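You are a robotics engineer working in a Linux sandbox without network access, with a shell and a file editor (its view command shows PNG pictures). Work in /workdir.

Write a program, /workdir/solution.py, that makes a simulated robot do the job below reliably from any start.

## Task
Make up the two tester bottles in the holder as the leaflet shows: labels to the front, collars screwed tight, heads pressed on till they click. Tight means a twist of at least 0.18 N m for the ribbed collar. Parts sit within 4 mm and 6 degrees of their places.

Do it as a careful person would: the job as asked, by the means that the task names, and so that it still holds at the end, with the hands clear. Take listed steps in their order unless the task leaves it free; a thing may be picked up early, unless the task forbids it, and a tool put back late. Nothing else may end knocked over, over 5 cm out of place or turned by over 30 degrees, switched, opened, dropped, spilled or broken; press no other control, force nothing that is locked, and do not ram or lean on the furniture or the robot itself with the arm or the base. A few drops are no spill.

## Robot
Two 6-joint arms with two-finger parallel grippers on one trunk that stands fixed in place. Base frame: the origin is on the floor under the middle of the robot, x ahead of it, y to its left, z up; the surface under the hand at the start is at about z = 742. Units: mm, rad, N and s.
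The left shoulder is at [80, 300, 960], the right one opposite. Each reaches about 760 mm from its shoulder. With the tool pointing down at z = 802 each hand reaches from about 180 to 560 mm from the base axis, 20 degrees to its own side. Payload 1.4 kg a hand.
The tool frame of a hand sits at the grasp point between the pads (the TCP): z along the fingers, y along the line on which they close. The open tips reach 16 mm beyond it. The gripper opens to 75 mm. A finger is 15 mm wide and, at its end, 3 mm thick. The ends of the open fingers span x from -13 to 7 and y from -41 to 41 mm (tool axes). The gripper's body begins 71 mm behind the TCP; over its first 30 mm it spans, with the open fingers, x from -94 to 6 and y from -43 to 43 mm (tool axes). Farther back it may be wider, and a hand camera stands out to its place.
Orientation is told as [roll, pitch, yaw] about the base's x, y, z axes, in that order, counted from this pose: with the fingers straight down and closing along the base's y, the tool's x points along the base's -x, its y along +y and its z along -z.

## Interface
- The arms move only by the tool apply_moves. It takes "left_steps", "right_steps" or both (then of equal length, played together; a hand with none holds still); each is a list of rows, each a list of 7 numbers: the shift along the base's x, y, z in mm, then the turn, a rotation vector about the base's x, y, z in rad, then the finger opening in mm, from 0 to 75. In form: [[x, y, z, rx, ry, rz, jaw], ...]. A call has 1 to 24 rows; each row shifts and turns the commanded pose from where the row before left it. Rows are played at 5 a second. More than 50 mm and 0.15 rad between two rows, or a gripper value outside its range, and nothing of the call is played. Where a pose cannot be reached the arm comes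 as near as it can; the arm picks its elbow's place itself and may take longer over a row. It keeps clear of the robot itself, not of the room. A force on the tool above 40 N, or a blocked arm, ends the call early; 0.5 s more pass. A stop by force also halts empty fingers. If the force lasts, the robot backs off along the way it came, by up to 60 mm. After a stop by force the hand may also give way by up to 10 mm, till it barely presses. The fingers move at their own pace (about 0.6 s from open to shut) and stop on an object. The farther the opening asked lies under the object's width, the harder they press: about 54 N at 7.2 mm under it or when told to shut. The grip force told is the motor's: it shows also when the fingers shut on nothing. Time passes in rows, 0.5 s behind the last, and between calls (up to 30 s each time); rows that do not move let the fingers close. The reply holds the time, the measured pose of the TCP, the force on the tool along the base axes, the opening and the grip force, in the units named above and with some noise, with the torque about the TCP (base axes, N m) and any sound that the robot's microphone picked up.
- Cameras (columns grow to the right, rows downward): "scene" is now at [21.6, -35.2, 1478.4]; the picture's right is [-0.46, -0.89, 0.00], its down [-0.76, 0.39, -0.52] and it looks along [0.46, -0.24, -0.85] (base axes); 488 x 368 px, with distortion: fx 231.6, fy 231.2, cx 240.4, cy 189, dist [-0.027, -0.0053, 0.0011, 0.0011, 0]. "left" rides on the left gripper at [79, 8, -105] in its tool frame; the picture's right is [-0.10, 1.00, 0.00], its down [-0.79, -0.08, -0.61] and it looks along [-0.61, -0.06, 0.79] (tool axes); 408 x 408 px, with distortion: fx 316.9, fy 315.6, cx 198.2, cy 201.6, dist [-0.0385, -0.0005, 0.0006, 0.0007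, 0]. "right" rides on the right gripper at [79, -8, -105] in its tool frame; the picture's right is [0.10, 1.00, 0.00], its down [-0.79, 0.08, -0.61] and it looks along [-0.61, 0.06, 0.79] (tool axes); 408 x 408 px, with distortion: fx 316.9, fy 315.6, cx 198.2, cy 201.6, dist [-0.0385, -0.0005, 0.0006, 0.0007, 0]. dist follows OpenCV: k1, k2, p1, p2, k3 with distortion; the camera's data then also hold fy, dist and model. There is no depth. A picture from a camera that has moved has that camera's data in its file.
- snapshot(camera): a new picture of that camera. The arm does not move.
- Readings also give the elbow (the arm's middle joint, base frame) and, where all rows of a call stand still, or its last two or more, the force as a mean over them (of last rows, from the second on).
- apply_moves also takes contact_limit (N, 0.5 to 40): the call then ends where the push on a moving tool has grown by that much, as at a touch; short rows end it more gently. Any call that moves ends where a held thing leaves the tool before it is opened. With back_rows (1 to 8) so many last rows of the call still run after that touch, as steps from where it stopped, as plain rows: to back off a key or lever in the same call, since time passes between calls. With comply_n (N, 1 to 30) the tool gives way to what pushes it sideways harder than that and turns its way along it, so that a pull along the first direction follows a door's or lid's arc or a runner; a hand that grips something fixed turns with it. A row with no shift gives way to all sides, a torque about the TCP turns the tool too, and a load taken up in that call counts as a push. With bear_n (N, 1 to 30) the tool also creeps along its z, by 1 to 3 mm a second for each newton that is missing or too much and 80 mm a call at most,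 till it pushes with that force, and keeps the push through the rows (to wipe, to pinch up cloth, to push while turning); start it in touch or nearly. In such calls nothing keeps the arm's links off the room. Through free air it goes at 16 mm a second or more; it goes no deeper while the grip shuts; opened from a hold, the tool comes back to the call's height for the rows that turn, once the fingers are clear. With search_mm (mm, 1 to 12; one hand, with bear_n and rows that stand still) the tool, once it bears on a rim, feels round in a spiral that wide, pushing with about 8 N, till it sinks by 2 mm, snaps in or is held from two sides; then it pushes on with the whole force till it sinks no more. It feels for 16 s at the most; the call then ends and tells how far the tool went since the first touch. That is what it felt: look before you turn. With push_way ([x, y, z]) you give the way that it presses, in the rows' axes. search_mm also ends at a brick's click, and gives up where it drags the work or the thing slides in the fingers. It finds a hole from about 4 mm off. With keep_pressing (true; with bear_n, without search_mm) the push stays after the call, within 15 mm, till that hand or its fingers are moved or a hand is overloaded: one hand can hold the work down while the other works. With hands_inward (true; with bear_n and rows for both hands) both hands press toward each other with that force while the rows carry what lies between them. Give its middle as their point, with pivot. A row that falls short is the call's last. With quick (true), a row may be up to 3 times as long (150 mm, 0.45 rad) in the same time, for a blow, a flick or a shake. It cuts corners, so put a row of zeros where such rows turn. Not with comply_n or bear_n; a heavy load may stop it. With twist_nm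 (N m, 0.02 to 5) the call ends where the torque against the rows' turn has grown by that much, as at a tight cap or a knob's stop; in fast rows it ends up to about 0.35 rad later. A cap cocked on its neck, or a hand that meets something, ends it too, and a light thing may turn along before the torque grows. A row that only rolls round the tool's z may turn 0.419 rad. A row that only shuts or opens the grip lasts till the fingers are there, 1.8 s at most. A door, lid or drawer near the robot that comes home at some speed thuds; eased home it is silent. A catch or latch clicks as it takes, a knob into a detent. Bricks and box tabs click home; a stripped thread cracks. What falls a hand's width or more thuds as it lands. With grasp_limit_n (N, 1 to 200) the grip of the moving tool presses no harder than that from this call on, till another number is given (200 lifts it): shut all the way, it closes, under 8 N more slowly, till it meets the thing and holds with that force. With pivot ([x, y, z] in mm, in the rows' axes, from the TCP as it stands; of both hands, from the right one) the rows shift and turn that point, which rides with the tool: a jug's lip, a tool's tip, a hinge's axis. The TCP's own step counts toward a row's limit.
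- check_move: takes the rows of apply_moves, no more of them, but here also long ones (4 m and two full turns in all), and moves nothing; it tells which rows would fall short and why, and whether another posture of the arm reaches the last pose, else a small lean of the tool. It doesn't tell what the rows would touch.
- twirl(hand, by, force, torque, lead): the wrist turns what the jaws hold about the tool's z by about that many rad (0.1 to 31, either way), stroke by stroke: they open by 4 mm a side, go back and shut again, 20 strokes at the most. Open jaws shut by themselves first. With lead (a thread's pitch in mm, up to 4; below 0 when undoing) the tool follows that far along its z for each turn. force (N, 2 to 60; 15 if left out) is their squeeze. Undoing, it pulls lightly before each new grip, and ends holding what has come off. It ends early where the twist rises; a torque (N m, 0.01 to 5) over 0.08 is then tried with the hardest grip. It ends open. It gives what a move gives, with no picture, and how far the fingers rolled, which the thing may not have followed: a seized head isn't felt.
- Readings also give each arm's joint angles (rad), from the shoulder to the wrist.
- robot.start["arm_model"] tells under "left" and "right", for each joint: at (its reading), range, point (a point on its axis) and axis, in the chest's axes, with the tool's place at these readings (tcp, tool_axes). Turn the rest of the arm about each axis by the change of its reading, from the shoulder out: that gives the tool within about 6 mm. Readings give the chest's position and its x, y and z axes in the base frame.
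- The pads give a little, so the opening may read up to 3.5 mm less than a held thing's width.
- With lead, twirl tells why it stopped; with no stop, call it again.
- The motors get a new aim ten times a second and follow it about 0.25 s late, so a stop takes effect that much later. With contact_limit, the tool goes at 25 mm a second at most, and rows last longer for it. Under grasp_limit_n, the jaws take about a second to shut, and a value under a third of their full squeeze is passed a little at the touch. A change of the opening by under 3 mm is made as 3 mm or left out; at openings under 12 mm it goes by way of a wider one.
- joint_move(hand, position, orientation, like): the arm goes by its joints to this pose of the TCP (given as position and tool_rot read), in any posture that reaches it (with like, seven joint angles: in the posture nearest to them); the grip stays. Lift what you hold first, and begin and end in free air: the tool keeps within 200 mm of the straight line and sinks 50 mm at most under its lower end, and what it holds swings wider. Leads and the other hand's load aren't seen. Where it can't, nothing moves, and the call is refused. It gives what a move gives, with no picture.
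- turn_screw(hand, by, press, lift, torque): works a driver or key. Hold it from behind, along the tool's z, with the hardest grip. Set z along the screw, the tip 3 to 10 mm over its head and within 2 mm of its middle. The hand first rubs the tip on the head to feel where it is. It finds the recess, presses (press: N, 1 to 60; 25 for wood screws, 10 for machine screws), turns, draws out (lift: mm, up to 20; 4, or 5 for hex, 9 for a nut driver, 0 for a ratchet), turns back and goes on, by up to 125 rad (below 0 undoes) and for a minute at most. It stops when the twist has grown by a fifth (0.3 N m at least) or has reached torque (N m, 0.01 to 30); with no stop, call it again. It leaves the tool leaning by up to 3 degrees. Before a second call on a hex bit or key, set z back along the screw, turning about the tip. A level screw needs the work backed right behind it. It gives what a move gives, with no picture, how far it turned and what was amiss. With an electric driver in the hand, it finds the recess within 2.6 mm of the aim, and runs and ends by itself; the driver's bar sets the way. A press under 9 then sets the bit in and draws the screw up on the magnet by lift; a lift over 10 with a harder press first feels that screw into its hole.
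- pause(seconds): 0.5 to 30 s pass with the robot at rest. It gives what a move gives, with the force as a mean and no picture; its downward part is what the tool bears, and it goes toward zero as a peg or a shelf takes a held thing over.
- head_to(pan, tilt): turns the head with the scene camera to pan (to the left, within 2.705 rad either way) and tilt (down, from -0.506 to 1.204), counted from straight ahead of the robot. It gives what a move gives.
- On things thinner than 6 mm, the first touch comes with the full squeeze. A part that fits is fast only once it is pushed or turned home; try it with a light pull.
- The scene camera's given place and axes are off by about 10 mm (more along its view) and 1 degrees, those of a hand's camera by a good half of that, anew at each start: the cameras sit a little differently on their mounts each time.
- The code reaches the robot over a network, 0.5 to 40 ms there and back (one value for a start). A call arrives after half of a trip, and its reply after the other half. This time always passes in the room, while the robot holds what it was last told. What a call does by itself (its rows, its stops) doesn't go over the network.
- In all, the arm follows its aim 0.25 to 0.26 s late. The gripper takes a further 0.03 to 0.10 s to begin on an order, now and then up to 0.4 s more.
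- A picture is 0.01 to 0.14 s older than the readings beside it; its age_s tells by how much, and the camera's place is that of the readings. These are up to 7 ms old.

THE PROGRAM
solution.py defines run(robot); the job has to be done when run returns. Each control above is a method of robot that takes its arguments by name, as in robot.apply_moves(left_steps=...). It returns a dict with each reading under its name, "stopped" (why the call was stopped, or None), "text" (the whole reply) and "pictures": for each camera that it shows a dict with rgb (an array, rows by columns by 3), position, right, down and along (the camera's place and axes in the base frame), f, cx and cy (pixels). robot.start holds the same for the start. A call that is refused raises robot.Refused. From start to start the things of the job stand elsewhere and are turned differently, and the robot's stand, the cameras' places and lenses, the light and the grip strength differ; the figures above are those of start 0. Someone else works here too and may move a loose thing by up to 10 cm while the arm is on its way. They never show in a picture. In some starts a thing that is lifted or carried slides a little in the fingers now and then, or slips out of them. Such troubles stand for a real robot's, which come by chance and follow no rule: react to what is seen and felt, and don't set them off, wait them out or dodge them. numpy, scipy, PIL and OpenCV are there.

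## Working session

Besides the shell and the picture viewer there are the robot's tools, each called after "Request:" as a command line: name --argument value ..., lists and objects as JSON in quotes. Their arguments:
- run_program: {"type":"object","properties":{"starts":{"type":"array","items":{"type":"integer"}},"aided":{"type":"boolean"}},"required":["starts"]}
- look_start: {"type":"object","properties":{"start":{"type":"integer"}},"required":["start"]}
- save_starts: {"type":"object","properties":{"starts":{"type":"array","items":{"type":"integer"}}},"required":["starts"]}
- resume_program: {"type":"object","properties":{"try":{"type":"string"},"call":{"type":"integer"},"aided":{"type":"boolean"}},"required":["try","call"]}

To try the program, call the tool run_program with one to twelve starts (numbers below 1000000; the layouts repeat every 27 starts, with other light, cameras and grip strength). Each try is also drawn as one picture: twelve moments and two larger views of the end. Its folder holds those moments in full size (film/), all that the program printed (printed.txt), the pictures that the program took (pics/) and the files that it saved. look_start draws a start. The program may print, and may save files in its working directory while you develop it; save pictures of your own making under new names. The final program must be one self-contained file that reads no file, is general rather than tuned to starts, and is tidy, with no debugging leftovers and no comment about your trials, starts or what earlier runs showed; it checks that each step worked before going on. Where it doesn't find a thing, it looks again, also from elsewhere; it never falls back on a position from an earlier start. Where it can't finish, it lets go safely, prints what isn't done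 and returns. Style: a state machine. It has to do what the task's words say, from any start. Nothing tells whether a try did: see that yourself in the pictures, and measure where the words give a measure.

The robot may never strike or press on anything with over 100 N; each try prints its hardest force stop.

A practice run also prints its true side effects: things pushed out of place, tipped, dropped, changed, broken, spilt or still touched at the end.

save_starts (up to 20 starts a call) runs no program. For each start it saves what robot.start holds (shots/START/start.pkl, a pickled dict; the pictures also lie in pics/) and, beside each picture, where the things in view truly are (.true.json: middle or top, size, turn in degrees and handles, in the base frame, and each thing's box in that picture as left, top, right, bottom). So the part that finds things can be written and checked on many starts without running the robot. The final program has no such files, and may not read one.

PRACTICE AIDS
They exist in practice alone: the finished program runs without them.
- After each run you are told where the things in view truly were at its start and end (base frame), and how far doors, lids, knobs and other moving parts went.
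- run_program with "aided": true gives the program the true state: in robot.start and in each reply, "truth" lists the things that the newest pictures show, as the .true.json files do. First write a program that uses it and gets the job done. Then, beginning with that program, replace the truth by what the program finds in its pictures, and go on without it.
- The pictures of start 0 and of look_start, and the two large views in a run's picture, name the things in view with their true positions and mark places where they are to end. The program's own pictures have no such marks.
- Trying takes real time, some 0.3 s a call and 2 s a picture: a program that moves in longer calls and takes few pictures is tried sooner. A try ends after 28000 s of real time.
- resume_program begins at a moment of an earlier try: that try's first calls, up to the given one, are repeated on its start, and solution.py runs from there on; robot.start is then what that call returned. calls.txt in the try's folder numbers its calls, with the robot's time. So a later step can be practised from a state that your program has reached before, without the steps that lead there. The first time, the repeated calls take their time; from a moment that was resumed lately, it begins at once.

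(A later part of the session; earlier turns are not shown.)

```bash
cd /workdir && cat src/g_hands.py dev/z_dev.py dev/e7.py
```

```text
# --------------------------------------------------------------------------------------- moving

class Hand:
    """Moves one arm and its fingers. Poses are the tool's true ones, as far as the world knows them."""
    ROWS = 24

    def __init__(self, robot, planner, arm):
        self.robot, self.planner, self.world, self.arm = robot, planner, planner.world, arm
        self.aim, self.opening, self.reply = arm.read_pose, 75.0, robot.start

    def play(self, aims, **options):
        """Leads the commanded pose through some aims, a row for each."""
        poses = np.array([self.aim, *aims])
        rows = [[*map(float, step[3:]), *map(float, step[:3]), float(self.opening)]
                for step in step_between(poses[:-1], poses[1:])]
        for first in range(0, len(rows), self.ROWS):
            self.reply = self.robot.apply_moves(**{self.arm.name + "_steps": rows[first:first + self.ROWS]}, **options)
            for arm in self.world.arms.values():
                arm.take_readings(self.reply)
            if self.reply["stopped"] or "short" in self.reply["text"]:
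                self.aim = self.arm.read_pose
                raise Trouble(f"the {self.arm.name} arm {self.reply['stopped'] or 'fell short'}")
        self.aim = poses[-1]

    def lag(self):
        """How far the tool stands from its aim: under 3 mm in free air, more where it touches something."""
        return np.linalg.norm(origin(self.aim) - origin(self.arm.read_pose))

    def follow(self, joints, stride, **options):
        """Moves along a close row of joint readings, by up to stride mm a row and gentler at both ends."""
        if joint_room(joints).min() < min(0, joint_room(joints[0])):
            raise Trouble(f"the {self.arm.name} arm is at the end of its reach")
        poses = link_frames(self.arm.side, joints)[-1]
        pieces = step_between(poses[:-1], poses[1:])
        lengths = np.maximum(np.linalg.norm(pieces[:, 3:], axis=1), 330 * np.linalg.norm(pieces[:, :3], axis=1))
        covered = np.concatenate([[0], np.cumsum(lengths)])
        pace = np.ones(int(covered[-1] / stride) + 2)
        pace[[0, -1]] = 0.5
        marks = np.cumsum(pace) / pace.sum() * covered[-1]
        self.play(link_frames(self.arm.side, np.column_stack([np.interp(marks, covered, joint) for joint in joints.T]))[-1], **options)
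        if self.lag() < 3:
            self.aim = stepped(self.aim, 0.3 * step_between(self.aim, self.arm.read_pose))

    def move(self, tool, stride=12):
        """Moves straight to a pose."""
        start = self.arm.frames(joints_for(self.arm.side, self.aim))[-1]
        self.follow(self.arm.solve(stepped(start, np.linspace(0, 1, 30)[:, None] * step_between(start, tool))), stride)

    def settle(self, tool, within):
        """Moves to a pose and works off what the joints' friction leaves over."""
        for _ in range(4):
            self.move(tool, 8)
            if np.linalg.norm(origin(tool) - origin(self.arm.pose)) < within:
                break

    def twist(self, tools, torque):
        """Turns what is gripped along a row of poses; tells whether the twist rose to the torque."""
        try:
            self.follow(np.vstack([joints_for(self.arm.side, self.aim), self.arm.solve(tools[1:])]), 29, twist_nm=torque)
        except Trouble:
            if "torque" not in (self.reply["stopped"] or ""):
                raise
            return True
        return False

    def margin(self):
        """The room to keep on a free way, given how well the hand's place among the things is known."""
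        return 15 + 3 * np.linalg.norm(self.world.doubt(self.world.holder, self.arm, self.arm.pose)[3:])

    def sweep(self, waypoints, stride=40):
        """Moves through free air by the joints, after which the tool stands at its aim."""
        self.follow(np.vstack([np.linspace(a, b, 40) for a, b in zip(waypoints, waypoints[1:])]), stride)
        lag = self.lag()
        if lag > 3:
            self.aim = self.arm.read_pose
        return lag

    def travel(self, tool):
        """Goes to a pose on a free way."""
        loaded = any(thing.hand is self.arm for thing in self.world.things)
        for _ in range(2):
            if self.sweep(self.planner.route(self.arm, self.arm.solve(tool), self.margin()), 28 if loaded else 40) < 6:
                return
        raise Trouble(f"the {self.arm.name} arm is held up")

    def rest_pose(self, azimuth):
        return self.arm.foot @ turn(Z, azimuth) @ shift((270, 0, 80)) @ leaning(0, 15 * DEG)

    def tuck(self):
        """Draws the hand up and in, then swings it aside: safe before anything is known of the bench."""
        side = self.arm.side
        poses = np.array([self.rest_pose(-side * self.arm.joints[0]), self.rest_pose(side * 50 * DEG)])
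        self.sweep([self.arm.joints, *joints_for(side, poses)])

    def park(self):
        home = self.rest_pose(self.arm.side * 50 * DEG)
        if np.linalg.norm(origin(home) - origin(self.arm.pose)) > 60:
            self.travel(home)

    def open(self, opening):
        if self.opening != opening:
            self.opening = opening
            self.play([self.aim] * 2)

    def shut(self, force):
        self.opening = 0.0
        self.play([self.aim] * 3, grasp_limit_n=force)

    def force(self):
        return np.array(self.reply[self.arm.name + "_contact_force"], float)

    def moment(self):
        return np.array(self.reply[self.arm.name + "_moment"], float)


# ---- development harness
import pickle, os, time, io, traceback, sys
np.set_printoptions(suppress=True, linewidth=220, precision=1)
_G = globals()
_L = dict(calls=0, pics=0, job=None, f=None, truth={}, clock=0)
def log(*a):
    print(*a, file=_L['f'], flush=True)
def _short(t):
    w = _L['job'].world
    n = ''.join(x[:2] for x in t.name.split())
    for g in (w.pumps, w.collars, w.heads):
        if t in g: n += str(g.index(t))
    return n
def _statics():
    d = {k: v for k, v in _G.items() if isinstance(v, (Shape, Hold, type)) and not k.startswith('_')}
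    d.update({f'State.{s.name}': s for s in State})
    return d
def _dump(job, path):
    ids = {id(v): k for k, v in _statics().items()}; ids[id(job.robot)] = 'robot'
    class P(pickle.Pickler):
        def persistent_id(self, o):
            return 'none' if isinstance(o, Picture) else ids.get(id(o))
    with open(path, 'wb') as f: P(f).dump(job)
def _load(path, robot):
    d = _statics(); d['robot'] = robot; d['none'] = None
    class U(pickle.Unpickler):
        def persistent_load(self, k): return d[k]
    return U(open(path, 'rb')).load()
class _Robot:
    def __init__(s, r): s._r = r; s.start = r.start; s.Refused = r.Refused
    def __getattr__(s, n):
        def call(**kw):
            _L['calls'] += 1
            r = getattr(s._r, n)(**kw)
            if n == 'snapshot':
                _L['pics'] += 1; _L['truth'] = r.get('truth') or []
                job = _L['job']; d = dict(r['pictures'][kw['camera']]); d['rgb'] = cv2.imencode('.png', np.asarray(d['rgb']))[1]
                pickle.dump((kw['camera'], d, _L['truth']), open(f"st/p{_L['pics']:03d}.pkl", 'wb')); _dump(job, f"st/p{_L['pics']:03d}.job")
            elif n == 'apply_moves':
                h = 'left' if 'left_steps' in kw else 'right'; R = np.array(kw[h + '_steps'])
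                o = {k: v for k, v in kw.items() if not k.endswith('steps')}
                extra = {k: v for k, v in r.items() if not k.startswith(('left_', 'right_', 'left joints', 'right joints', 'chest', 'head', 'text', 'pictures', 'clock', 'truth', 'stopped'))}
                log(f"   c{_L['calls']} t{r['clock']:.0f} {h[0]} n{len(R)} d{R[:, :3].sum(0)} r{R[:, 3:6].sum(0) / DEG} j{R[-1, 6]:.0f} {o or ''} -> {np.array(r[h + '_position'])} F{np.array(r[h + '_contact_force'])} M{r[h + '_moment']} g{r[h + '_finger_gap']}/{r[h + '_finger_force']} {r['stopped'] or ''} {extra or ''}")
            elif n != 'head_to':
                log(f"   c{_L['calls']} {n} {kw}", {k: v for k, v in r.items() if not k.startswith(('chest', 'head', 'text', 'pictures', 'truth')) and not any(x in k for x in ('elbow', 'joint', 'rot'))})
            return r
        return call
_NM = {'holder': 'bottle holder', 'green ring': 'green neck ring', 'pink ring': 'pink neck ring', 'collar': 'ribbed collar', 'head': 'pump head'}
def _true(t):
    c = carry(t.pose, t.shape.middle)
    T = [x for x in _L['truth'] if x['name'] == _NM.get(t.name, t.name)]
    return min(T, key=lambda x: np.linalg.norm(c - x['centre'])) if T else None
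def _rel(job):
    st = job.step
    if not st or not st.part.known: return ''
    p = st.part; o = ''
    r = to_twist(inverse(st.goal) @ p.pose)
    if np.linalg.norm(r[3:5]) < 30: o += f" seat{r[3:]} ax{z_axis(inverse(st.goal) @ p.pose)[:2] / DEG}" + ('' if p.shape.round else f" yaw{r[2] / DEG:.1f}") + f" btilt{tilt(st.base.pose) / DEG:.1f}"
    if p.hand: o += f" inhand{carry(p.local, st.hold.height * Z)} a{z_axis(p.local)[:2] / DEG}"
    for t in (p, st.base):
        x = _true(t)
        if x: o += f" T{carry(t.pose, t.shape.middle) - x['centre']}" + (f"/{x.get('tilt')}" if x.get('tilt') else '')
    return o
def _wrap(cls, name, after):
    f = getattr(cls, name)
    def g(self, *a, **k):
        r = f(self, *a, **k); after(self, r, *a, **k); return r
    setattr(cls, name, g)
def _after_obs(w, m, pic, subjects, seek=True, **k):
    if seek and _L['f']: log(f"  p{_L['pics']} {pic.camera[0]} " + ' '.join(f"{_short(k)}{v.due}:{v.share * 100:.0f}" for k, v in m.items() if v.due) + _rel(_L['job']))
_wrap(World, 'observe', _after_obs)
_wrap(Finder, 'find', lambda s, r, t, *a, **k: _L['f'] and log(f"  find {_short(t)} {r} {origin(t.pose)} h{heading(t.pose) / DEG:.0f} t{tilt(t.pose) / DEG:.0f}", (lambda x: x and (x['centre'], x.get('yaw'), x.get('tilt')))(_true(t)) or ''))
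_adv = Job.advance
class _Stop(BaseException): pass
def _advance(job):
    i = next((i for i, s in enumerate(job.steps) if s is job.step), -1)
    log(f"== {job.state.name} step{i} {job.step.part.name if job.step else ''} call{_L['calls']} cpu{time.process_time():.0f}")
    _dump(job, f"st/c{_L['calls']}_{job.state.name}.job")
    if STOP and STOP(job, i): raise _Stop
    _adv(job)
Job.advance = _advance
Trouble.__init__ = lambda s, *a: (Exception.__init__(s, *a), _L['f'] and log('!! Trouble', *a), None)[2]
def run(robot):
    os.makedirs('st', exist_ok=True); _L['f'] = open('log.txt', 'w'); robot = _Robot(robot)
    if RESUME:
        job = _load(RESUME, robot); _L['calls'] = int(os.path.basename(RESUME)[1:].split('_')[0])
    else: job = Job(robot)
    _L['job'] = job
    try:
        if EXPERIMENT: EXPERIMENT(job)
        else: job.run()
    except _Stop: pass
    except Exception: log(traceback.format_exc()); print(traceback.format_exc()[-400:])
    log(f"end calls{_L['calls']} pics{_L['pics']} cpu{time.process_time():.0f}")
STOP = RESUME = EXPERIMENT = None
_wrap(Hand, 'play', lambda h, r, *a, **k: _L['f'] and h.lag() > 2 and log('      lag', origin(h.aim) - origin(h.arm.read_pose), (joints_for(h.arm.side, h.aim) - h.arm.joints) * 1000))
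RESUME='/workdir/runs/009_start3/st/c286_INSERT.job'
STOP=lambda j,i: i==8 and j.state is State.INSERT
def EXPERIMENT(job):
    job.steps=leaflet(job.world);job.step=job.steps[6]
    for s in job.steps[:6]: s.done=s.placed=True
    job.run()
```

```bash
cd /workdir && cat src/c_vision.py src/d_world.py
```

```text
# -------------------------------------------------------------------------------------- vision

OPPONENTS = np.array([[1 / 3, 1 / 3, 1 / 3], [-0.5, 1, -0.5], [0.5, 0, -0.5]], np.float32)


def sample(image, pixels):
    flat = pixels.reshape(len(pixels), -1, 2).astype(np.float32)
    values = cv2.remap(image, flat, None, cv2.INTER_LINEAR, borderMode=cv2.BORDER_REPLICATE)
    return values.reshape(pixels.shape[:-1] + image.shape[2:])


class Picture:
    """One picture with its lens; points and rays are in the camera's frame."""

    def __init__(self, camera, data):
        self.camera = camera
        left, _, right = np.linalg.svd(np.column_stack([data["right"], data["down"], data["along"]]))
        self.read_pose = pose(left @ right, data["position"])
        self.focal = np.array([data["f"], data.get("fy", data["f"])])
        self.centre = np.array([data["cx"], data["cy"]])
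        self.distortion = np.array(data.get("dist", np.zeros(5)), float)
        self.size = np.array(data["rgb"].shape[1::-1])
        self.colour = cv2.GaussianBlur(np.asarray(data["rgb"], np.float32), (0, 0), 0.7)
        self.tone = np.log(self.colour + 12) @ OPPONENTS.T

    def distort(self, flat):
        k1, k2, p1, p2, k3 = self.distortion
        x, y = flat[..., 0], flat[..., 1]
        r2 = np.minimum(x * x + y * y, 3.0)
        scale = 1 + r2 * (k1 + r2 * (k2 + r2 * k3))
        return np.stack([x * scale + 2 * p1 * x * y + p2 * (r2 + 2 * x * x),
                         y * scale + 2 * p2 * x * y + p1 * (r2 + 2 * y * y)], -1)

    def project(self, points):
        flat = np.clip(points[..., :2] / np.maximum(points[..., 2:], 1e-3), -9, 9)
        return self.distort(flat) * self.focal + self.centre

    def rays(self, pixels):
        flat = wanted = (pixels - self.centre) / self.focal
        for _ in range(6):
            flat = flat + wanted - self.distort(flat)
        return unit(np.concatenate([flat, np.ones_like(flat[..., :1])], -1))

    def shows(self, pixels, border=4):
        return np.all((pixels > border) & (pixels < self.size - 1 - border), -1)


def cast(bodies, eye, rays, shrink=0.0):
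    """What each ray meets among (shape, pose) bodies: distance, paint, normal, and body and solid number."""
    depth, normal = np.full(len(rays), np.inf), np.zeros((len(rays), 3))
    paint, source = np.zeros(len(rays), int), np.full((len(rays), 2), -1)
    for body, (shape, T) in enumerate(bodies):
        local_eye, local_rays = carry(inverse(T), eye), rays @ T[:3, :3]
        enter, leave, _, _ = ray_span(shape.box, local_eye, local_rays)
        near = np.flatnonzero((enter < leave) & (leave > 0) & (enter < depth))
        for number, solid in enumerate(shape.solids if len(near) else ()):
            reach, facing = solid.hit(local_eye, local_rays[near], shrink)
            closer = reach < depth[near]
            rows = near[closer]
            depth[rows], normal[rows] = reach[closer], facing[closer] @ T[:3, :3].T
            paint[rows], source[rows] = PAINT[solid.paint], (body, number)
    return depth, paint, normal, source


def lit(paint, normal):
    """The tone of painted faces under the light from above."""
    return PAINT_TONE[paint] + SKYLIGHT * (normal[..., 2:] - 1) * X


class Outline:
    """The edge points that some bodies should show in a picture, and the contrast due across each."""
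    SPACING = 2.5

    def __init__(self, picture, camera, subjects, bodies, shadows=()):
        eye, to_camera = origin(camera), inverse(camera)
        edges = np.vstack([shape.edges for shape, _ in subjects])
        owner = np.concatenate([np.full(len(shape.edges), i) for i, (shape, _) in enumerate(subjects)])
        point = np.vstack([carry(T, shape.edges[:, :3]) for shape, T in subjects])
        tangent = np.vstack([shape.edges[:, 3:6] @ T[:3, :3].T for shape, T in subjects])
        rounding = edges[:, 6:7]
        across = np.cross(tangent, point - eye)
        sine = np.clip(rounding / (np.linalg.norm(across, axis=1, keepdims=True) + 1e-9), -1, 1)
        point = point + rounding * (unit(across) * np.sqrt(1 - sine ** 2) + np.cross(tangent, unit(across)) * sine)
        reach = np.linalg.norm(point - eye, axis=1)
        across = np.cross(tangent, unit(point - eye))
        length = edges[:, 7] * np.linalg.norm(across, axis=1) * picture.focal[0] / reach
        chosen = np.arange(len(point)) * 0.618034 % 1 < length / self.SPACING
        keep = np.flatnonzero(chosen & picture.shows(picture.project(carry(to_camera, point))))
        keep = keep[cast(bodies, eye, unit(point[keep] - eye), shrink=0.6)[0] > reach[keep] - 0.5]

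        ray, aside = unit(point[keep] - eye), unit(across[keep]) * np.maximum(1.3 / picture.focal[0], 0.8 / reach[keep, None])
        (depth_a, paint_a, normal_a, source_a), (depth_b, paint_b, normal_b, source_b) = (
            cast(bodies, eye, unit(ray + side * aside)) for side in (1, -1))
        apart = np.abs(np.minimum(depth_a, 1e4) - np.minimum(depth_b, 1e4)) > 8
        creased = np.sum(normal_a * normal_b, 1) < 0.6
        one_solid = np.all(source_a == source_b, 1)
        real = ((paint_a != paint_b) | apart | creased) & ~(one_solid & (rounding[keep, 0] != 0))
        real &= np.minimum(depth_a, depth_b) > reach[keep] - 25
        contrast = lit(paint_a, normal_a) - lit(paint_b, normal_b)
        keep = keep[real]

        self.picture, self.owner, self.reach = picture, owner[keep], reach[keep]
        self.contrast = contrast[real]
        self.variance = (PAINT_SPREAD[paint_a] ** 2 + PAINT_SPREAD[paint_b] ** 2)[real] + (0.3 * self.contrast) ** 2
        for shadow in shadows:
            self.variance[:, 0] += 2 * np.exp(-np.sum((point[keep] - shadow) ** 2, 1) / 22 ** 2)
        self.outward = np.where(depth_a > depth_b, 1.0, -1.0)[real] * ~one_solid[real]
        local = carry(to_camera, point[keep])
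        self.pixel = picture.project(local)
        by_shift = np.stack([picture.project(local + 0.01 * axis) - self.pixel for axis in camera[:3, :3]], -1) * 100
        self.by_twist = np.concatenate([np.cross(point[keep, None], by_shift), by_shift], -1)
        self.along = unit(np.einsum("nij,nj->ni", by_shift, tangent[keep]))
        self.normal = self.along[:, ::-1] * [1, -1]

    def __len__(self):
        return len(self.owner)

    def rough_match(self, rows, pixels, blur):
        """How well each trial placing of some edge points shows their contrast in a blurred picture."""
        tone = cv2.GaussianBlur(self.picture.tone, (0, 0), blur)
        probe = self.normal[rows] * (blur + 0.5)
        telling = self.contrast[rows] / self.variance[rows]
        vague = 1 / (np.sum(telling * self.contrast[rows], 1) + 1)
        seen = sample(tone, pixels + probe) - sample(tone, pixels - probe)
        return np.tanh(vague * (3 * np.einsum("knc,nc->kn", seen, telling) + 7 * vague * np.abs(seen[..., 0])))

    def crossings(self, width):
        """The picture's edges within width of each point, along its normal: offsets and their merit."""
        steps = np.arange(-width - 2, width + 2.1, 0.5)
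        line = self.pixel[:, None] + steps[:, None] * self.normal[:, None]
        colour = np.mean([sample(self.picture.colour, line + k * self.along[:, None]) for k in (-1.2, 0, 1.2)], 0)
        slope = np.linalg.norm(colour[:, 2:] - colour[:, :-2], axis=2)
        before, here, after = slope[:, 2:-4], slope[:, 3:-3], slope[:, 4:-2]
        offset = steps[4:-4] + 0.25 * np.clip((before - after) / (before - 2 * here + after - 1e-6), -1, 1)
        tone = np.log(colour + 12) @ OPPONENTS.T
        seen = tone[:, 8:] - tone[:, :-8]
        misfit = np.sum((seen - 0.8 * self.contrast[:, None]) ** 2 / self.variance[:, None], 2)
        strongest = cv2.dilate(here, np.ones((1, 13)))
        merit = here ** 2 / (here ** 2 + 16) * here / (strongest + 1e-6) / (1 + (misfit / 7) ** 2)
        return offset, merit * ((here >= before) & (here > after))


# --------------------------------------------------------------------------------------- world

BENCH_FRONT = 170.0
COLOURS = ("green", "pink")


class Thing:
    """Something on the bench. Its pose counts from the hand that holds it, or else from the room."""

    def __init__(self, world, name, shape):
        self.world, self.name, self.shape = world, name, shape
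        self.slot = world.allot(np.zeros(6))
        self.nominal, self.hand, self.known = np.eye(4), None, False

    @property
    def local(self):
        return self.nominal @ from_twist(self.world.state[self.slot])

    @property
    def pose(self):
        return self.hand.pose @ self.local if self.hand else self.local

    def bodies(self):
        return [(self.shape, self.pose)]

    def jacobian(self):
        result = self.hand.jacobian() if self.hand else np.zeros((6, len(self.world.state)))
        result[:, self.slot] = adjoint(self.pose)
        return result


class Arm:
    """An arm's readings and the errors that lie between them and its true pose."""
    PLAY = np.array([0.08, 0.08, 0.1, 0.14, 0.14, 0.2]) * DEG
    SAG_PER_NM = np.array([0, 0.02, 0.02, 0.33, 0.8, 0]) * DEG

    def __init__(self, world, name, start):
        self.world, self.name, self.side = world, name, 1 if name == "left" else -1
        self.zeros = world.allot(np.array([1, 1, 1, 2.5, 2.5, 2.5]) * DEG)
        self.sag = world.allot(np.array([0, 0.05, 0.08, 0.3, 0.5, 0]) * DEG)
        self.play = world.allot(self.PLAY)
        self.footing = world.allot(spread((0.4, 0.8, 0.4), 8))
        self.mount = world.allot(spread(0.35, (4, 4, 7)))
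        self.foot = shift(SHOULDER_AXIS * [1, self.side, 1])
        self.joints = None
        self.take_readings(start)
        self.read_mount = inverse(self.read_pose) @ Picture(name, start["pictures"][name]).read_pose

    def take_readings(self, reply):
        axes = Rotation.from_euler("xyz", reply[self.name + "_tool_rot"]).as_matrix()
        self.gap = reply[self.name + "_finger_gap"]
        self.move_to(pose(axes, reply[self.name + "_position"]) @ POINTING_DOWN)

    def move_to(self, read_pose):
        joints = joints_for(self.side, read_pose)
        if self.joints is not None:
            travel = np.abs(joints - self.joints)
            self.world.fade(self.play, self.PLAY, np.exp(-(travel + 0.3 * travel.max()) / 0.15 - 0.004))
        self.read_pose, self.joints = read_pose, joints

    def joint_errors(self, joints):
        state = self.world.state
        return state[self.zeros] + state[self.play] + (self.SAG_PER_NM + state[self.sag]) * gravity_torques(self.side, joints)

    def stand(self):
        return self.foot @ from_twist(self.world.state[self.footing]) @ inverse(self.foot)

    def frames(self, joints):
        """True frames of the links and the tool at these joint readings."""
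        stand = self.stand()
        return [stand @ frame for frame in link_frames(self.side, joints + self.joint_errors(joints))]

    def solve(self, tool):
        """Joint readings at which the tool truly has this pose."""
        joints = joints_for(self.side, inverse(self.stand()) @ tool)
        return joints - self.joint_errors(joints - self.world.state[self.zeros])

    @property
    def pose(self):
        return self.frames(self.joints)[-1]

    def bearing(self, point):
        x, y, _ = point - origin(self.foot)
        return np.arctan2(y, x)

    @property
    def camera_mount(self):
        return self.read_mount @ from_twist(self.world.state[self.mount])

    def bodies(self):
        """The fingers, whose outline the arm's own camera is set by."""
        tool = self.pose
        return [(shape, tool @ shift(side * self.gap / 2 * Y)) for side, shape in FINGERS.items()]

    def bulk(self):
        frames = self.frames(self.joints)
        return self.bodies() + [(PALM, frames[-1]), (HAND_CAMERA, frames[-1]), *zip(LINKS, frames[1:])]

    def jacobian(self):
        frames = self.frames(self.joints)
        axes = (-self.side * Z, Y, Y, Y, -self.side * X, -self.side * Z)
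        by_joint = np.column_stack([adjoint(frame)[:, :3] @ axis for frame, axis in zip(frames[:5] + frames[4:5], axes)])
        result = np.zeros((6, len(self.world.state)))
        result[:, self.zeros] = result[:, self.play] = by_joint
        result[:, self.sag] = by_joint * gravity_torques(self.side, self.joints)
        result[:, self.footing] = adjoint(self.foot)
        return result


@dataclass
class Match:
    """How many edge points of a thing were due in a picture, and what share of them was there."""
    due: int = 0
    share: float = 0.0

    @property
    def good(self):
        return self.due >= 10 and self.share >= 0.55

    @property
    def bad(self):
        return self.due >= 10 and self.share < 0.4


class World:
    """Kalman filter over the errors of arms and cameras and the poses of the things."""

    def __init__(self, start):
        self.state, self.covariance = np.zeros(0), np.zeros((0, 0))
        self.random = np.random.default_rng(0)
        self.arms = {name: Arm(self, name, start) for name in ("left", "right")}
        self.head_mount = self.allot(spread(0.9, (7, 7, 12)))
        self.things = []
        self.table = self.add("table", TABLE)
        self.holder = self.add("holder", HOLDER)
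        self.bottle_board = self.add("bottle board", BOTTLE_BOARD)
        self.pump_board = self.add("pump board", PUMP_BOARD)
        self.fixtures = [self.holder, self.bottle_board, self.pump_board]
        self.bottles = [self.add(colour + " bottle", bottle_shape(colour)) for colour in COLOURS]
        self.rings = [self.add(colour + " ring", ring_shape(colour)) for colour in COLOURS]
        self.pumps, self.collars, self.heads = ([self.add(name, shape) for _ in COLOURS] for name, shape in
                                                (("pump", PUMP), ("collar", COLLAR), ("head", HEAD)))
        self.put(self.table, shift(742 * Z), spread(0, (0, 0, 8)))

    def allot(self, deviations):
        first = len(self.state)
        self.state = np.pad(self.state, (0, len(deviations)))
        self.covariance = np.diag(np.concatenate([np.diag(self.covariance), deviations ** 2]))
        return slice(first, len(self.state))

    def add(self, name, shape):
        self.things.append(Thing(self, name, shape))
        return self.things[-1]

    def other(self, arm):
        return self.arms["right" if arm.side > 0 else "left"]

    def stack_on(self, base):
        """A base with the parts that stand in line with it."""
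        return [thing for thing in self.things if thing.known and not thing.hand
                and np.linalg.norm((origin(thing.pose) - origin(base.pose))[:2]) < 15]

    def remember(self):
        return self.state.copy(), self.covariance.copy(), [(t.nominal, t.hand, t.known) for t in self.things]

    def recall(self, memory):
        self.state, self.covariance = memory[0].copy(), memory[1].copy()
        for thing, kept in zip(self.things, memory[2]):
            thing.nominal, thing.hand, thing.known = kept

    def fade(self, slot, deviations, kept):
        self.state[slot] *= kept
        self.covariance[slot] *= kept[:, None]
        self.covariance[:, slot] *= kept
        self.covariance[slot, slot] += np.diag(deviations ** 2 * (1 - kept ** 2))

    def loosen(self, thing, deviations, frame=None):
        """Admits that a thing may have moved by so much, along and about the axes of a frame."""
        into = np.eye(6) if frame is None else adjoint(inverse(thing.pose) @ frame)
        self.covariance[thing.slot, thing.slot] += into * deviations ** 2 @ into.T

    def jostle(self, things, deviations, frame):
        """Admits that some things may have moved together."""
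        into = np.zeros((len(self.state), 6))
        for thing in things:
            into[thing.slot] = adjoint(inverse(thing.pose) @ frame)
        self.covariance = self.covariance + into * deviations ** 2 @ into.T

    def put(self, thing, at, deviations, beside=None, hand=None, frame=None):
        """Takes a thing to be at a pose, known that well from another thing or arm, or from the room."""
        follows = beside.jacobian() if beside else np.zeros((6, len(self.state)))
        change = np.eye(len(self.state))
        change[thing.slot] = adjoint(inverse(at)) @ (follows - hand.jacobian() if hand else follows)
        self.covariance = change @ self.covariance @ change.T
        self.state[thing.slot] = 0
        thing.nominal, thing.hand, thing.known = inverse(hand.pose) @ at if hand else at, hand, True
        self.loosen(thing, deviations, frame)

    def on_bench(self, spots):
        """Whether spots lie on the clear part of the bench, between the robot and the leaflet."""
        behind = (spots - origin(self.holder.pose)[:2]) @ self.holder.pose[:2, 0] * self.holder.known
        return (spots[..., 0] > BENCH_FRONT) & (behind < BACKDROP.corners[:, 0].min() - 20)

    def resting(self, shape, attitudes, spots, headings):
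        """Poses of a shape that lies in these attitudes with its middle over these spots: on the table,
        on a board, or propped on a board's edge."""
        poses = turn(Z, headings) @ attitudes
        ground = np.column_stack([spots, np.full(len(spots), origin(self.table.pose)[2])])
        poses = shift(ground - carry(poses, shape.middle) * [1, 1, 0]) @ poses
        radius = shape.corners[:, 1].max()
        for board in (self.bottle_board, self.pump_board):
            if not board.known or len(shape.balls) == 0:
                continue
            sides = board.shape.box[[0, 1, 3, 4]] @ inverse(board.pose)
            beyond = ground @ sides[:, :3].T + sides[:, 3]
            outward, beyond = sides[beyond.argmax(1), :3], beyond.max(1)
            propped = (0 < beyond) & (beyond < radius) & (tilt(poses) < 0.1) & shape.round
            slope = propped * np.arctan(BOARD_TOP / (0.9 * radius + np.abs(beyond)))
            rise = np.where(beyond <= 0, BOARD_TOP, radius * np.sin(slope))
            poses = stepped(poses, np.hstack([np.cross(Z, outward) * slope[:, None], np.outer(rise, Z)]))
        return poses

    def set_down(self, thing, at, mm):
        """Takes a thing to rest about there; only away from the boards' edges it surely lies level."""
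        level = tilt(at) < 0.02 and not any(
            board.known and abs(np.max(board.shape.box[[0, 1, 3, 4]] @ inverse(board.pose) @ at[:, 3]) - 9) < 16
            for board in (self.bottle_board, self.pump_board) if thing.shape.round)
        sway, rise = (0.1, 0.15) if level else (10, 3)
        self.put(thing, at, spread((sway, sway, 20), (mm, mm, rise)), beside=self.table, frame=shift(origin(at)))

    def relative(self, thing, other, frame):
        return adjoint(inverse(frame)) @ (thing.jacobian() - other.jacobian())

    def doubt(self, thing, other, frame):
        """Standard deviations of a thing's pose against another, as a twist in a frame."""
        rows = self.relative(thing, other, frame)
        return np.sqrt(np.maximum(np.diag(rows @ self.covariance @ rows.T), 0))

    def tie(self, thing, other, at, deviations, frame=None):
        """Uses the knowledge that another thing keeps this one so near to a pose."""
        frame = at if frame is None else frame
        rows = self.relative(thing, other, frame)
        error = to_twist(inverse(frame) @ at @ inverse(thing.pose) @ frame)
        gain = self.covariance @ rows.T @ np.linalg.inv(rows @ self.covariance @ rows.T + np.diag(deviations ** 2))
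        self.state = self.state + gain @ error
        self.covariance = self.covariance - gain @ rows @ self.covariance

    def camera_pose(self, picture):
        if picture.camera in self.arms:
            return self.arms[picture.camera].pose @ self.arms[picture.camera].camera_mount
        return picture.read_pose @ from_twist(self.state[self.head_mount])

    def camera_jacobian(self, picture):
        arm = self.arms.get(picture.camera)
        result = arm.jacobian() if arm else np.zeros((6, len(self.state)))
        result[:, arm.mount if arm else self.head_mount] = adjoint(self.camera_pose(picture))
        return result

    def scenery(self, without=()):
        bodies = [(thing.shape, thing.pose) for thing in self.things if thing.known and thing not in without]
        return bodies + [(BACKDROP, self.holder.pose)] * self.holder.known

    def in_sight(self, camera, without=()):
        """All bodies that may show in a camera's pictures."""
        return self.scenery(without) + [body for arm in self.arms.values() for body in arm.bulk()
                                        if arm.name != camera or body[0] is not HAND_CAMERA]

    def outline(self, picture, subjects):
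        """The subjects' outline, the subject of each of its points, and how the state moves the points."""
        bodies = [(index, body) for index, subject in enumerate(subjects) for body in subject.bodies()]
        outline = Outline(picture, self.camera_pose(picture), [body for _, body in bodies], self.in_sight(picture.camera),
                          [carry(arm.pose, (-15, 0, -18)) for arm in self.arms.values() if arm not in subjects])
        subject_of = np.array([index for index, _ in bodies])[outline.owner]
        camera = self.camera_jacobian(picture)
        motion = np.zeros((len(outline), 2, len(self.state)))
        for index, subject in enumerate(subjects):
            motion[subject_of == index] = outline.by_twist[subject_of == index] @ (subject.jacobian() - camera)
        return outline, subject_of, motion

    def seek(self, picture, subjects):
        """Moves the state, within its doubt, to where the subjects roughly match the picture."""
        outline, subject_of, motion = self.outline(picture, subjects)
        share = np.minimum(1, 90 / np.bincount(subject_of, minlength=1).clip(1))[subject_of]
        rows = np.flatnonzero(self.random.random(len(outline)) < share)
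        if len(rows) < 8:
            return
        values, vectors = np.linalg.eigh(self.covariance)
        root = vectors * np.sqrt(np.maximum(values, 0))
        moves, sizes, ways = np.linalg.svd(motion[rows].reshape(2 * len(rows), -1) @ root, full_matrices=False)
        moves, ways = (moves * sizes)[:, :12], ways[:12]
        pixels = np.percentile(np.abs(moves), 95, axis=0)
        if pixels[0] < 1:
            return
        trials = self.random.normal(size=(1200, 12)) * 1.3 * (pixels > 0.5)
        for _ in range(7):
            trials[0] = trials.mean(0)
            width = np.max(trials.std(0) * pixels)
            placed = outline.pixel[rows] + (trials @ moves.T).reshape(len(trials), -1, 2)
            scores = outline.rough_match(rows, placed, np.clip(width / 3, 0.8, 5)).sum(1) - 0.5 * np.sum(trials ** 2, 1)
            best = trials[np.argsort(-scores)[:16]]
            if width < 1:
                break
            scatter = 0.45 * best.std(0) + 0.15 * trials.std(0)
            trials = best[self.random.integers(16, size=400) ** 2 // 16] + self.random.normal(size=(400, 12)) * scatter
        self.state = self.state + root @ (best[:4].mean(0) @ ways)

    def refine(self, picture, subjects, prior, width):
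        """One robust step of the iterated update. Gives the pictures's information and the matches."""
        outline, subject_of, motion = self.outline(picture, subjects)
        size = len(self.state)
        if not len(outline):
            return np.zeros((size, size)), [Match() for _ in subjects]
        offsets, merits = outline.crossings(width)
        member = subject_of[:, None] == np.arange(len(subjects))
        swelling = member * outline.outward[:, None]
        rows = np.hstack([np.einsum("ni,nij->nj", outline.normal, motion), swelling])
        covariance = np.pad(self.covariance, (0, len(subjects)))
        covariance[size:, size:] = np.eye(len(subjects)) * 0.2 ** 2
        variance = (0.25 ** 2 + (0.15 * picture.focal[0] / outline.reach) ** 2) * (2 + member.sum(0) / 25)[subject_of]
        change = np.pad(self.state - prior, (0, len(subjects)))
        offsets = offsets + (rows @ change)[:, None]
        each = np.arange(len(outline))
        for tolerance in np.geomspace(width / 2, 0.6, 5):
            misses = offsets - (rows @ change)[:, None]
            slack = np.hypot(tolerance, 0.25 * picture.focal[0] / outline.reach)
            votes = merits / (1 + (misses / slack[:, None]) ** 2 / 2) ** 2
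            pick = votes.argmax(1)
            weighted = rows.T * (votes[each, pick] / variance)
            information = weighted @ rows
            change = covariance @ np.linalg.solve(np.eye(len(change)) + information @ covariance,
                                                  weighted @ offsets[each, pick])
        self.state = prior + change[:size]
        found = np.minimum(votes[each, pick] / 0.4, 1)
        own = information[size:, size:] + np.linalg.inv(covariance[size:, size:])
        information = information[:size, :size] - information[:size, size:] @ np.linalg.solve(own, information[size:, :size])
        return information, [Match(int(m.sum()), float(found[m].sum() / max(m.sum(), 1))) for m in member.T]

    def observe(self, picture, subjects, seek=True):
        """Updates the filter from a picture of things or own fingers, leaving out those that don't match."""
        prior, matches = self.state, {}
        while subjects:
            if seek:
                self.seek(picture, subjects)
            for width in (5, 3, 3) if seek else (7, 5, 3, 3):
                information, found = self.refine(picture, subjects, prior, width)
            matches.update(zip(subjects, found))
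            doubtful = [s for s in subjects if matches[s].due and not matches[s].good]
            if not doubtful:
                updated = self.covariance @ np.linalg.inv(np.eye(len(prior)) + information @ self.covariance)
                self.covariance = (updated + updated.T) / 2
                break
            self.state = prior
            subjects = [s for s in subjects if matches[s].good]
        return matches
```

```bash
cd /workdir && cat src/e_finder.py src/f_planner.py; cat lg.sh ed.py
```

```text
# -------------------------------------------------------------------------------------- finding

@functools.cache
def surface(shape):
    """Points on the outside of a shape, with their normals and paints."""
    random, found = np.random.default_rng(0), []
    for way in unit(random.normal(size=(24, 3))):
        eye = shape.middle + 1000 * way
        rays = unit(random.uniform(shape.corners.min(0), shape.corners.max(0), (120, 3)) - eye)
        depth, paint, normal, _ = cast([(shape, np.eye(4))], eye, rays)
        met = np.isfinite(depth)
        found.append(np.column_stack([eye + rays[met] * depth[met, None], normal[met], paint[met]]))
    rows = random.permutation(np.vstack(found))[:300]
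    return rows[:, :3], rows[:, 3:6], rows[:, 6].astype(int)


def misfit(tone, paint, normal):
    return np.sum(((tone - lit(paint, normal)) / PAINT_SPREAD[paint]) ** 2, -1)


class Finder:
    """Finds things where a picture's colours are not explained by what is known so far."""
    STRIDE = 3

    def __init__(self, world, picture):
        self.world, self.picture = world, picture
        self.depth = self.tone = self.rival = None

    def explain(self):
        """Works out for each pixel the depth of what is known, and the misfit that a new thing has to beat."""
        picture, camera = self.picture, self.world.camera_pose(self.picture)
        grid = np.stack(np.meshgrid(*(np.arange(1.0, size, self.STRIDE) for size in picture.size)), -1)
        rays = picture.rays(grid.reshape(-1, 2)) @ camera[:3, :3].T
        depth, paint, normal, _ = cast(self.world.in_sight(picture.camera), origin(camera), rays)
        depth = np.minimum(depth, 1e4)
        ahead = np.all(np.abs((origin(camera) + rays * depth[:, None])[:, :2] - (430, 0)) < (230, 500), 1)
        known = ahead & (paint != PAINT["other"])
        offsets = sample(picture.tone, grid).reshape(-1, 3) - lit(paint, normal)
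        self.tone = picture.tone - np.median(offsets[known] if known.any() else offsets, 0)

        def full(values):
            return cv2.resize(values.reshape(*grid.shape[:2], -1).astype(np.float32), tuple(picture.size),
                              interpolation=cv2.INTER_NEAREST)

        as_known = np.sum(((self.tone - full(lit(paint, normal))) / full(PAINT_SPREAD[paint])) ** 2, -1)
        as_any = np.min([misfit(self.tone, each, 0.7 * Z) for name, each in PAINT.items() if name != "other"], 0)
        self.depth, self.rival = full(depth), np.minimum(np.minimum(as_known, as_any + 6), 12)

    def scores(self, shape, poses):
        """For each pose, how far a shape's paints show inside its outline and not around it; 1 at best."""
        points, normals, paints = surface(shape)
        camera = self.world.camera_pose(self.picture)
        sight, normals = carry(poses, points) - origin(camera), normals @ np.swapaxes(poses[:, :3, :3], 1, 2)
        pixels, reach = self.picture.project(sight @ camera[:3, :3]), np.linalg.norm(sight, axis=-1)

        def evidence(at, paint, normal, distance):
            column, row = np.moveaxis(np.clip(at.round(), 0, self.picture.size - 1).astype(int), -1, 0)
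            shown = self.picture.shows(at, 0) & (distance < self.depth[row, column] + 15)
            return shown * np.tanh((self.rival[row, column] - misfit(self.tone[row, column], paint, normal)) / 3)

        facing = np.maximum(-np.sum(sight * normals, -1), 0) / np.sqrt(np.bincount(paints))[paints]
        inside = np.sum(facing * evidence(pixels, paints, normals, reach), 1) / facing.sum(1)
        ways = compass(16)[:, :2]
        outermost = np.take_along_axis(pixels, (pixels @ ways.T).argmax(1)[..., None], 1)
        outermost = np.hstack([outermost, (outermost + np.roll(outermost, 1, 1)) / 2])
        around = outermost + np.vstack([ways, ways]) * (2 + 6 * self.picture.focal[0] / reach.mean(1))[:, None, None]
        return inside - np.maximum(evidence(around, shape.paint, 0.7 * Z, 0), 0).mean(1)

    def guesses(self, shape, attitudes, near, radius):
        """The likeliest resting poses of a shape, by a particle search over place and heading."""
        random, camera = self.world.random, self.world.camera_pose(self.picture)
        row, column = np.nonzero(self.rival - misfit(self.tone, shape.paint, 0.7 * Z) > 2)
        rays = self.picture.rays(np.column_stack([column, row]).astype(float)) @ camera[:3, :3].T
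        attitude, headings = attitudes[random.integers(len(attitudes), size=len(rays))], random.uniform(0, 2 * np.pi, len(rays))
        key, middle = np.moveaxis(carry(turn(Z, headings) @ attitude, [shape.solids[0].corners.mean(0), shape.middle]), 1, 0)
        drop = origin(self.world.table.pose)[2] + BOARD_TOP / 2 + key[:, 2] - origin(camera)[2]
        spots = (origin(camera) + rays * (drop / np.minimum(rays[:, 2], -0.01))[:, None] + middle - key)[:, :2]

        def allowed(places):
            return (np.linalg.norm(places - near[:2], axis=1) < radius) & self.world.on_bench(places)

        inside = np.flatnonzero(allowed(spots))
        if not len(inside):
            return []
        size = np.ptp(shape.corners, axis=0)[:2].min()
        _, cell, crowd = np.unique((spots[inside] / size).round(), axis=0, return_inverse=True, return_counts=True)
        chance = 1 / np.sqrt(crowd[cell.ravel()])
        drawn = random.choice(inside, 1000, p=chance / chance.sum())
        trials, attitude = np.column_stack([spots, headings])[drawn], attitude[drawn]
        for scatter, kept in ((0.15, 20), (0.15, 10), (0.08, 6), (0.04, 4), (0.02, 4)):
            trials = trials + random.normal(size=trials.shape) * scatter * (size, size, 2.5)
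            poses = self.world.resting(shape, attitude, trials[:, :2], trials[:, 2])
            scores, best = self.scores(shape, poses) - ~allowed(trials[:, :2]), []
            left = np.where(scores > scores.max() - 0.1 - 3 * scatter, scores, -np.inf)
            while len(best) < kept and np.isfinite(left.max()):
                best.append(left.argmax())
                alike = (np.abs(wrap(trials[:, 2] - trials[best[-1], 2])) < 0.6) | shape.round
                left[alike & (np.linalg.norm(trials[:, :2] - trials[best[-1], :2], axis=1) < 0.7 * size)] = -np.inf
            trials, attitude = np.repeat(trials[best], 40, 0), np.repeat(attitude[best], 40, 0)
        return [(poses[index], scores[index]) for index in best if scores[index] > 0.15]

    def find(self, thing, near, radius):
        """Looks for a thing within a radius of a point, and enters it in the world if its edges match."""
        world = self.world
        before, thing.known = world.remember(), False
        results = []
        self.explain()
        for guess, score in self.guesses(thing.shape, np.eye(4)[None], near, radius):
            world.set_down(thing, guess, 30)
            match = world.observe(self.picture, [thing], seek=False)[thing]
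            if match.share + score > 1.05:
                results.append((match.share + score, world.remember()))
            world.recall(before)
        world.recall(max(results, key=lambda result: result[0])[1] if results else before)
        return bool(results)

# ------------------------------------------------------------------------------------- planning

class Trouble(Exception):
    """Something did not go as planned; the job takes stock and tries again."""


@dataclass
class Hold:
    """How a kind of part is gripped: at what height and width, how hard, and where on the pads."""
    height: float
    width: float
    force: float
    pad: tuple
    azimuths: tuple = tuple(range(0, 360, 10))

    @property
    def opening(self):
        return self.width + 16

    def grips(self, leans=range(0, 61, 10)):
        """Tool poses in the part's frame, by lean and azimuth."""
        axes = leaning(np.array(self.azimuths) * DEG, np.array(leans)[:, None] * DEG)
        return shift(self.height * Z) @ axes @ shift(-np.array(self.pad))


@dataclass
class Step:
    """One part of the leaflet: its seat in the frame of its base, from how high it slides in, and how
    far above the seat it rests until it is screwed or pressed home."""
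    part: Thing
    hold: Hold
    base: Thing
    seat: np.ndarray
    entry: float
    proud: float = 0.0
    placed: bool = False
    done: bool = False

    @property
    def goal(self):
        return self.base.pose @ self.seat


@dataclass
class Transfer:
    """An arm and a grip that bring a part to its seat, or else to a stop on the table for a new grip."""
    arm: Arm
    grip: np.ndarray
    stop: np.ndarray = None


def backed_off(tool, mm=45):
    """Where the tool comes from and leaves to: back along the fingers and somewhat up."""
    return shift(mm * unit(0.6 * Z - z_axis(tool))) @ tool


class Planner:
    JOINT_WEIGHTS = np.array([450, 400, 350, 220, 170, 100])
    HOVER = 12.0

    def __init__(self, world):
        self.world = world

    def obstacles(self, without=()):
        """The bodies to stay well clear of, and the floors that fingertips may come close to."""
        world = self.world
        flat = [(TABLE, world.table), (BOTTLE_BOARD, world.bottle_board), (RACK_BOARD, world.pump_board)]
        walls = world.scenery([*without, *(thing for _, thing in flat)])
        return (walls + [(RACK, world.pump_board.pose)] * world.pump_board.known,
                [(shape, thing.pose) for shape, thing in flat if thing.known])

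    @staticmethod
    def gap_to(bodies, centres, radii, limit):
        result = np.full(centres.shape[:-2], float(limit))
        for shape, T in bodies:
            result = np.minimum(result, (shape.distance(carry(inverse(T), centres), radii + limit) - radii).min(-1))
        return result

    def clearance(self, arm, joints, opening=None, touching=(), alone=False, limit=60):
        """The arm's room at many joint readings: to walls, and to floors and the bodies it is to touch."""
        held = [thing for thing in self.world.things if thing.hand is arm]
        opening = arm.gap if opening is None else opening
        hand = np.vstack([shape.balls + [0, side * opening / 2, 0, 0] for side, shape in FINGERS.items()]
                         + [shape.balls + [0, 0, 0, 4] for shape in (PALM, HAND_CAMERA)]
                         + [np.column_stack([carry(thing.local, thing.shape.balls[:, :3]), thing.shape.balls[:, 3]])
                            for thing in held if thing not in touching])
        frames = arm.frames(joints)
        centres = np.concatenate([carry(frames[-1], hand[:, :3])]
                                 + [carry(frame, link.balls[:, :3]) for link, frame in zip(LINKS, frames[1:])], -2)
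        radii = np.concatenate([hand[:, 3]] + [link.balls[:, 3] for link in LINKS])
        walls, floors = self.obstacles([*held, *touching])
        walls += [] if alone else self.world.other(arm).bulk()
        floors += [(thing.shape, thing.pose) for thing in touching if thing not in held]
        own_post = self.gap_to([(SHOULDER_POST, arm.foot)], centres[..., :len(hand), :], hand[:, 3], limit)
        return (np.where(own_post > 0, self.gap_to(walls, centres, radii, limit), own_post),
                self.gap_to(floors, centres, radii, limit))

    @staticmethod
    def strain(arm, tools):
        """How awkward tool poses are for an arm; infinite out of reach."""
        joints = arm.solve(tools)
        room = joint_room(joints)
        cost = 0.15 / np.maximum(room, 0.01) + 0.3 * (joints[..., 4] - np.pi / 2) ** 2 + 0.15 * joints[..., 5] ** 2
        return np.where(room > 0.07, cost, np.inf)

    def handling_cost(self, arm, tools, rise, opening, touching):
        """Cost of gripping or letting go at tool poses, with the ways in and out; infinite where it can't be."""
        ways = np.stack([tools, backed_off(tools, 20), backed_off(tools), shift(rise / 2 * Z) @ tools, shift(rise * Z) @ tools])
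        cost = self.strain(arm, ways).max(0)
        able = np.isfinite(cost)
        if able.any():
            walls, floors = self.clearance(arm, arm.solve(ways[:, able]), opening, touching, alone=True, limit=20)
            cost[able] += np.where((walls.min(0) > 1.5) & (floors.min(0) > 0.3), 8 / np.maximum(walls.min(0), 1), np.inf)
        return cost

    def lift_height(self, part):
        """How far a part has to rise to be free of what stands close around it."""
        heights = np.arange(25.0, 200, 5)
        centres = carry(shift(heights[:, None] * Z) @ part.pose, part.shape.balls[:, :3])
        caught = self.gap_to(self.obstacles([part])[0], centres, part.shape.balls[:, 3], 10) < 4
        return heights[caught].max() + 12 if caught.any() else heights[0]

    def transfer(self, step, barred=()):
        """The next grip on a part: the first of the cheapest chain of grips that ends at its seat."""
        part, hold = step.part, step.hold
        leans = np.arange(0, 61, 10) if tilt(part.pose) < 40 * DEG else np.arange(-100, 101, 20)
        grips, lift = hold.grips(leans), self.lift_height(part)
        ease = (((leans - 30) / 40) ** 2).clip(0, 1)[:, None]
        arms = list(self.world.arms.values())
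        picks = np.array([self.handling_cost(arm, part.pose @ grips, lift, hold.opening, [part]) + ease for arm in arms])
        for arm, tool in barred:
            picks[arms.index(arm)] += 3 * (np.linalg.norm((part.pose @ grips - tool)[..., :3, :3], axis=(2, 3)) < 0.5)
        seats = np.array([self.handling_cost(arm, step.goal @ grips, step.entry + self.HOVER, hold.opening,
                                             self.world.stack_on(step.base) + [part]) for arm in arms])
        if part.shape.round:
            seats = np.broadcast_to(seats.min(2, keepdims=True), seats.shape)
        stops, onward = [None], seats[None]
        if (picks + seats).min() > 7:
            stops = self.stops(part)
            at_stops = np.stack([self.handling_cost(arm, stops[:, None, None] @ grips, 30, hold.opening, [part])
                                 for arm in arms], 1)
            onward = seats
            for _ in range(3):
                after = 2 + (at_stops + onward).min((1, 2, 3), keepdims=True)
                onward = np.minimum(seats, (at_stops + after).min(0))
            stops, onward = [None, *stops], np.concatenate([seats[None], at_stops + after])
        if not np.isfinite((picks + onward).min()):
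            raise Trouble(f"no grip brings the {part.name} to its place")
        stop, arm, lean, azimuth = np.unravel_index((picks + onward).argmin(), onward.shape)
        return Transfer(arms[arm], grips[lean, azimuth], stops[stop])

    def stroke(self, step):
        """An arm and a row of grips, clockwise about the seat, with which a part is screwed on."""
        tools, options = shift(origin(step.goal)) @ step.hold.grips(range(10, 61, 10))[:, ::-1], []
        for arm in self.world.arms.values():
            cost = self.handling_cost(arm, tools, step.proud, step.hold.opening, self.world.stack_on(step.base))
            for count in range(4, 13):
                windows = (np.arange(cost.shape[1])[:, None] + np.arange(count)) % cost.shape[1]
                total = cost[:, windows].max(-1) + 30 / count
                lean, first = np.unravel_index(total.argmin(), total.shape)
                options.append((total.min(), arm, tools[lean, windows[first]]))
        cost, arm, tools = min(options, key=lambda option: option[0])
        if not np.isfinite(cost):
            raise Trouble(f"no room to turn the {step.part.name}")
        return arm, tools

    def free_spots(self, part):
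        """Places on the table, in front of the work, with room all around."""
        top = origin(self.world.table.pose)[2]
        spots = np.array([(x, y, top) for x in range(230, 420, 30) for y in range(-360, 361, 30)], float)
        walls, floors = self.obstacles([part])
        need = 45 + np.ptp(carry(part.pose, part.shape.corners)[:, :2], axis=0).max() / 2
        return spots[self.gap_to(walls + floors[1:], spots[:, None] + 4 * Z, np.zeros(1), need) >= need]

    def stops(self, part):
        """Poses on the table in which a part can be put down to take a new grip."""
        spots = self.free_spots(part)
        spots = [spots[np.linalg.norm(spots[:, :2] - wish, axis=1).argmin()]
                 for wish in ((340, 240), (280, 0), (340, -240)) if len(spots)]
        attitudes = [np.eye(4)]
        return np.array([shift(spot) @ turn(Z, angle * DEG) @ attitude
                         for spot in spots for attitude in attitudes for angle in range(0, 360, 30)]).reshape(-1, 4, 4)

    def route(self, arm, goal, margin):
        """Joint waypoints to a goal that keep a margin from everything, but for the first and last stretch."""
        ends = np.array([arm.joints, goal])
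        at_ends = np.minimum(*self.clearance(arm, ends, limit=margin))

        def distance(a, b):
            return np.linalg.norm((a - b) * self.JOINT_WEIGHTS, axis=-1)

        def free(joints):
            need = np.minimum(margin, (at_ends - 2 + 0.1 * distance(joints[:, None], ends)).min(1))
            return np.minimum(*self.clearance(arm, joints, limit=margin)) >= need

        def passable(a, b):
            return free(np.linspace(a, b, int(distance(a, b) / 12) + 2)).all()

        if passable(*ends):
            return ends
        random, tools = self.world.random, arm.frames(ends)[-1]
        inward = unit((origin(arm.foot) - origin(tools)) * [1, 1, 0])
        vias = [shift(up * Z + back * inward) @ tools for up in (0, 60, 130, 220) for back in (0, 70, 150) if up or back]
        between = arm.frames(np.linspace(*ends, 60))[-1]
        vias.append(stepped(between, random.normal((0, -0.1, 0, -70, 0, 90), (0.1, 0.2, 0.2, 70, 70, 70), (60, 6))))
        vias = arm.solve(np.vstack(vias))
        vias = vias[joint_room(vias) > 0.05]
        nodes = np.vstack([ends, vias[free(vias)]])
        lengths, checked = distance(nodes[:, None], nodes) + 40, set()
        for _ in range(400):
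            before = dijkstra(lengths, indices=1, return_predecessors=True)[1]
            if before[0] < 0:
                break
            chain = [0]
            while chain[-1] != 1:
                chain.append(before[chain[-1]])
            for a, b in zip(chain, chain[1:]):
                if (a, b) not in checked and not passable(nodes[a], nodes[b]):
                    lengths[a, b] = lengths[b, a] = 0
                    break
                checked.add((a, b))
            else:
                return nodes[chain]
        raise Trouble(f"no free way for the {arm.name} arm")

    def viewpoint(self, arm, points, azimuth, distance, margin, dip=35 * DEG, behind=()):
        """A tool pose whose camera sees the points, looking as nearly as may be from the wished side and distance."""
        ranges, dips, azimuths = (grid.ravel() for grid in np.meshgrid(
            distance * np.array([0.85, 1, 1.2, 1.5, 1.9]), np.arange(5, 66, 12) * DEG, azimuth + np.arange(-120, 121, 15) * DEG))
        cameras = leaning(azimuths, 52 * DEG - dips) @ arm.camera_mount
        eyes = points.mean(0) - ranges[:, None] * z_axis(cameras)
        tools = pose(cameras[:, :3, :3], eyes) @ inverse(arm.camera_mount)
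        cost = (self.strain(arm, tools) + 2.5 * np.abs(np.log(ranges / distance))
                + 1.5 * (azimuths - azimuth) ** 2 + 2 * (dips - dip) ** 2)
        able = np.flatnonzero(np.isfinite(cost))
        able = able[np.minimum(*self.clearance(arm, arm.solve(tools[able]), limit=margin)) >= margin]
        able = able[np.argsort(cost[able])][:40]
        if not len(able):
            return None
        bodies = self.world.scenery(behind) + self.world.other(arm).bulk()
        hidden = [np.mean(cast(bodies, eye, unit(points - eye))[0] < np.linalg.norm(points - eye, axis=1) - 3) for eye in eyes[able]]
        return tools[able[np.argmin(cost[able] + 6 * np.array(hidden))]]

#!/bin/bash
# lg.sh RUN from to [calls]: log section, pictures reduced to the working part
python3 - "$@" <<'P'
import sys,re,glob
r=sys.argv[1];d=sorted(glob.glob(f'/workdir/runs/{r}*' if '_' not in r else f'/workdir/runs/{r.split("_")[0]}_start{r.split("_")[1]}'))[0]
N=['grbo','pibo','grri','piri','pu0','pu1','co0','co1','he0','he1'];on=False;i=-1
for l in open(d+'/log.txt'):
    m=re.match(r'== \w+ step(-?\d+)',l)
    if m: i=int(m[1])
    if on and re.search(sys.argv[3],l): break
    on=on or re.search(sys.argv[2],l)
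    if not on: continue
    if l.startswith('   ') and len(sys.argv)<5 and not l.startswith('    ^'): continue
    if l.startswith('  p') and i>=0: l=re.sub(r' (ho|bobo|pubo|grbo|pibo|grri|piri|pu\d|co\d|he\d)(\d+:\d+)',lambda m:m[0] if m[1] in(N[i],N[i%2] if i>1 else 'ho',N[4+i%2] if i>5 else '') else '',l)
    print(re.sub(r'\[ ','[',re.sub(r'(?<=\S) +',' ',l.rstrip()))[:330])
P
def sub(p,*pairs):
    p='/workdir/'+p;s=open(p).read()
    for a,b in zip(pairs[::2],pairs[1::2]):
        assert a in s,(p,a);s=s.replace(a,b)
    open(p,'w').write(s)
def cut(p,a,b,new):
    p='/workdir/'+p;s=open(p).read();i=s.index(a);j=s.index(b,i) if b else len(s);open(p,'w').write(s[:i]+new+s[j:])
```

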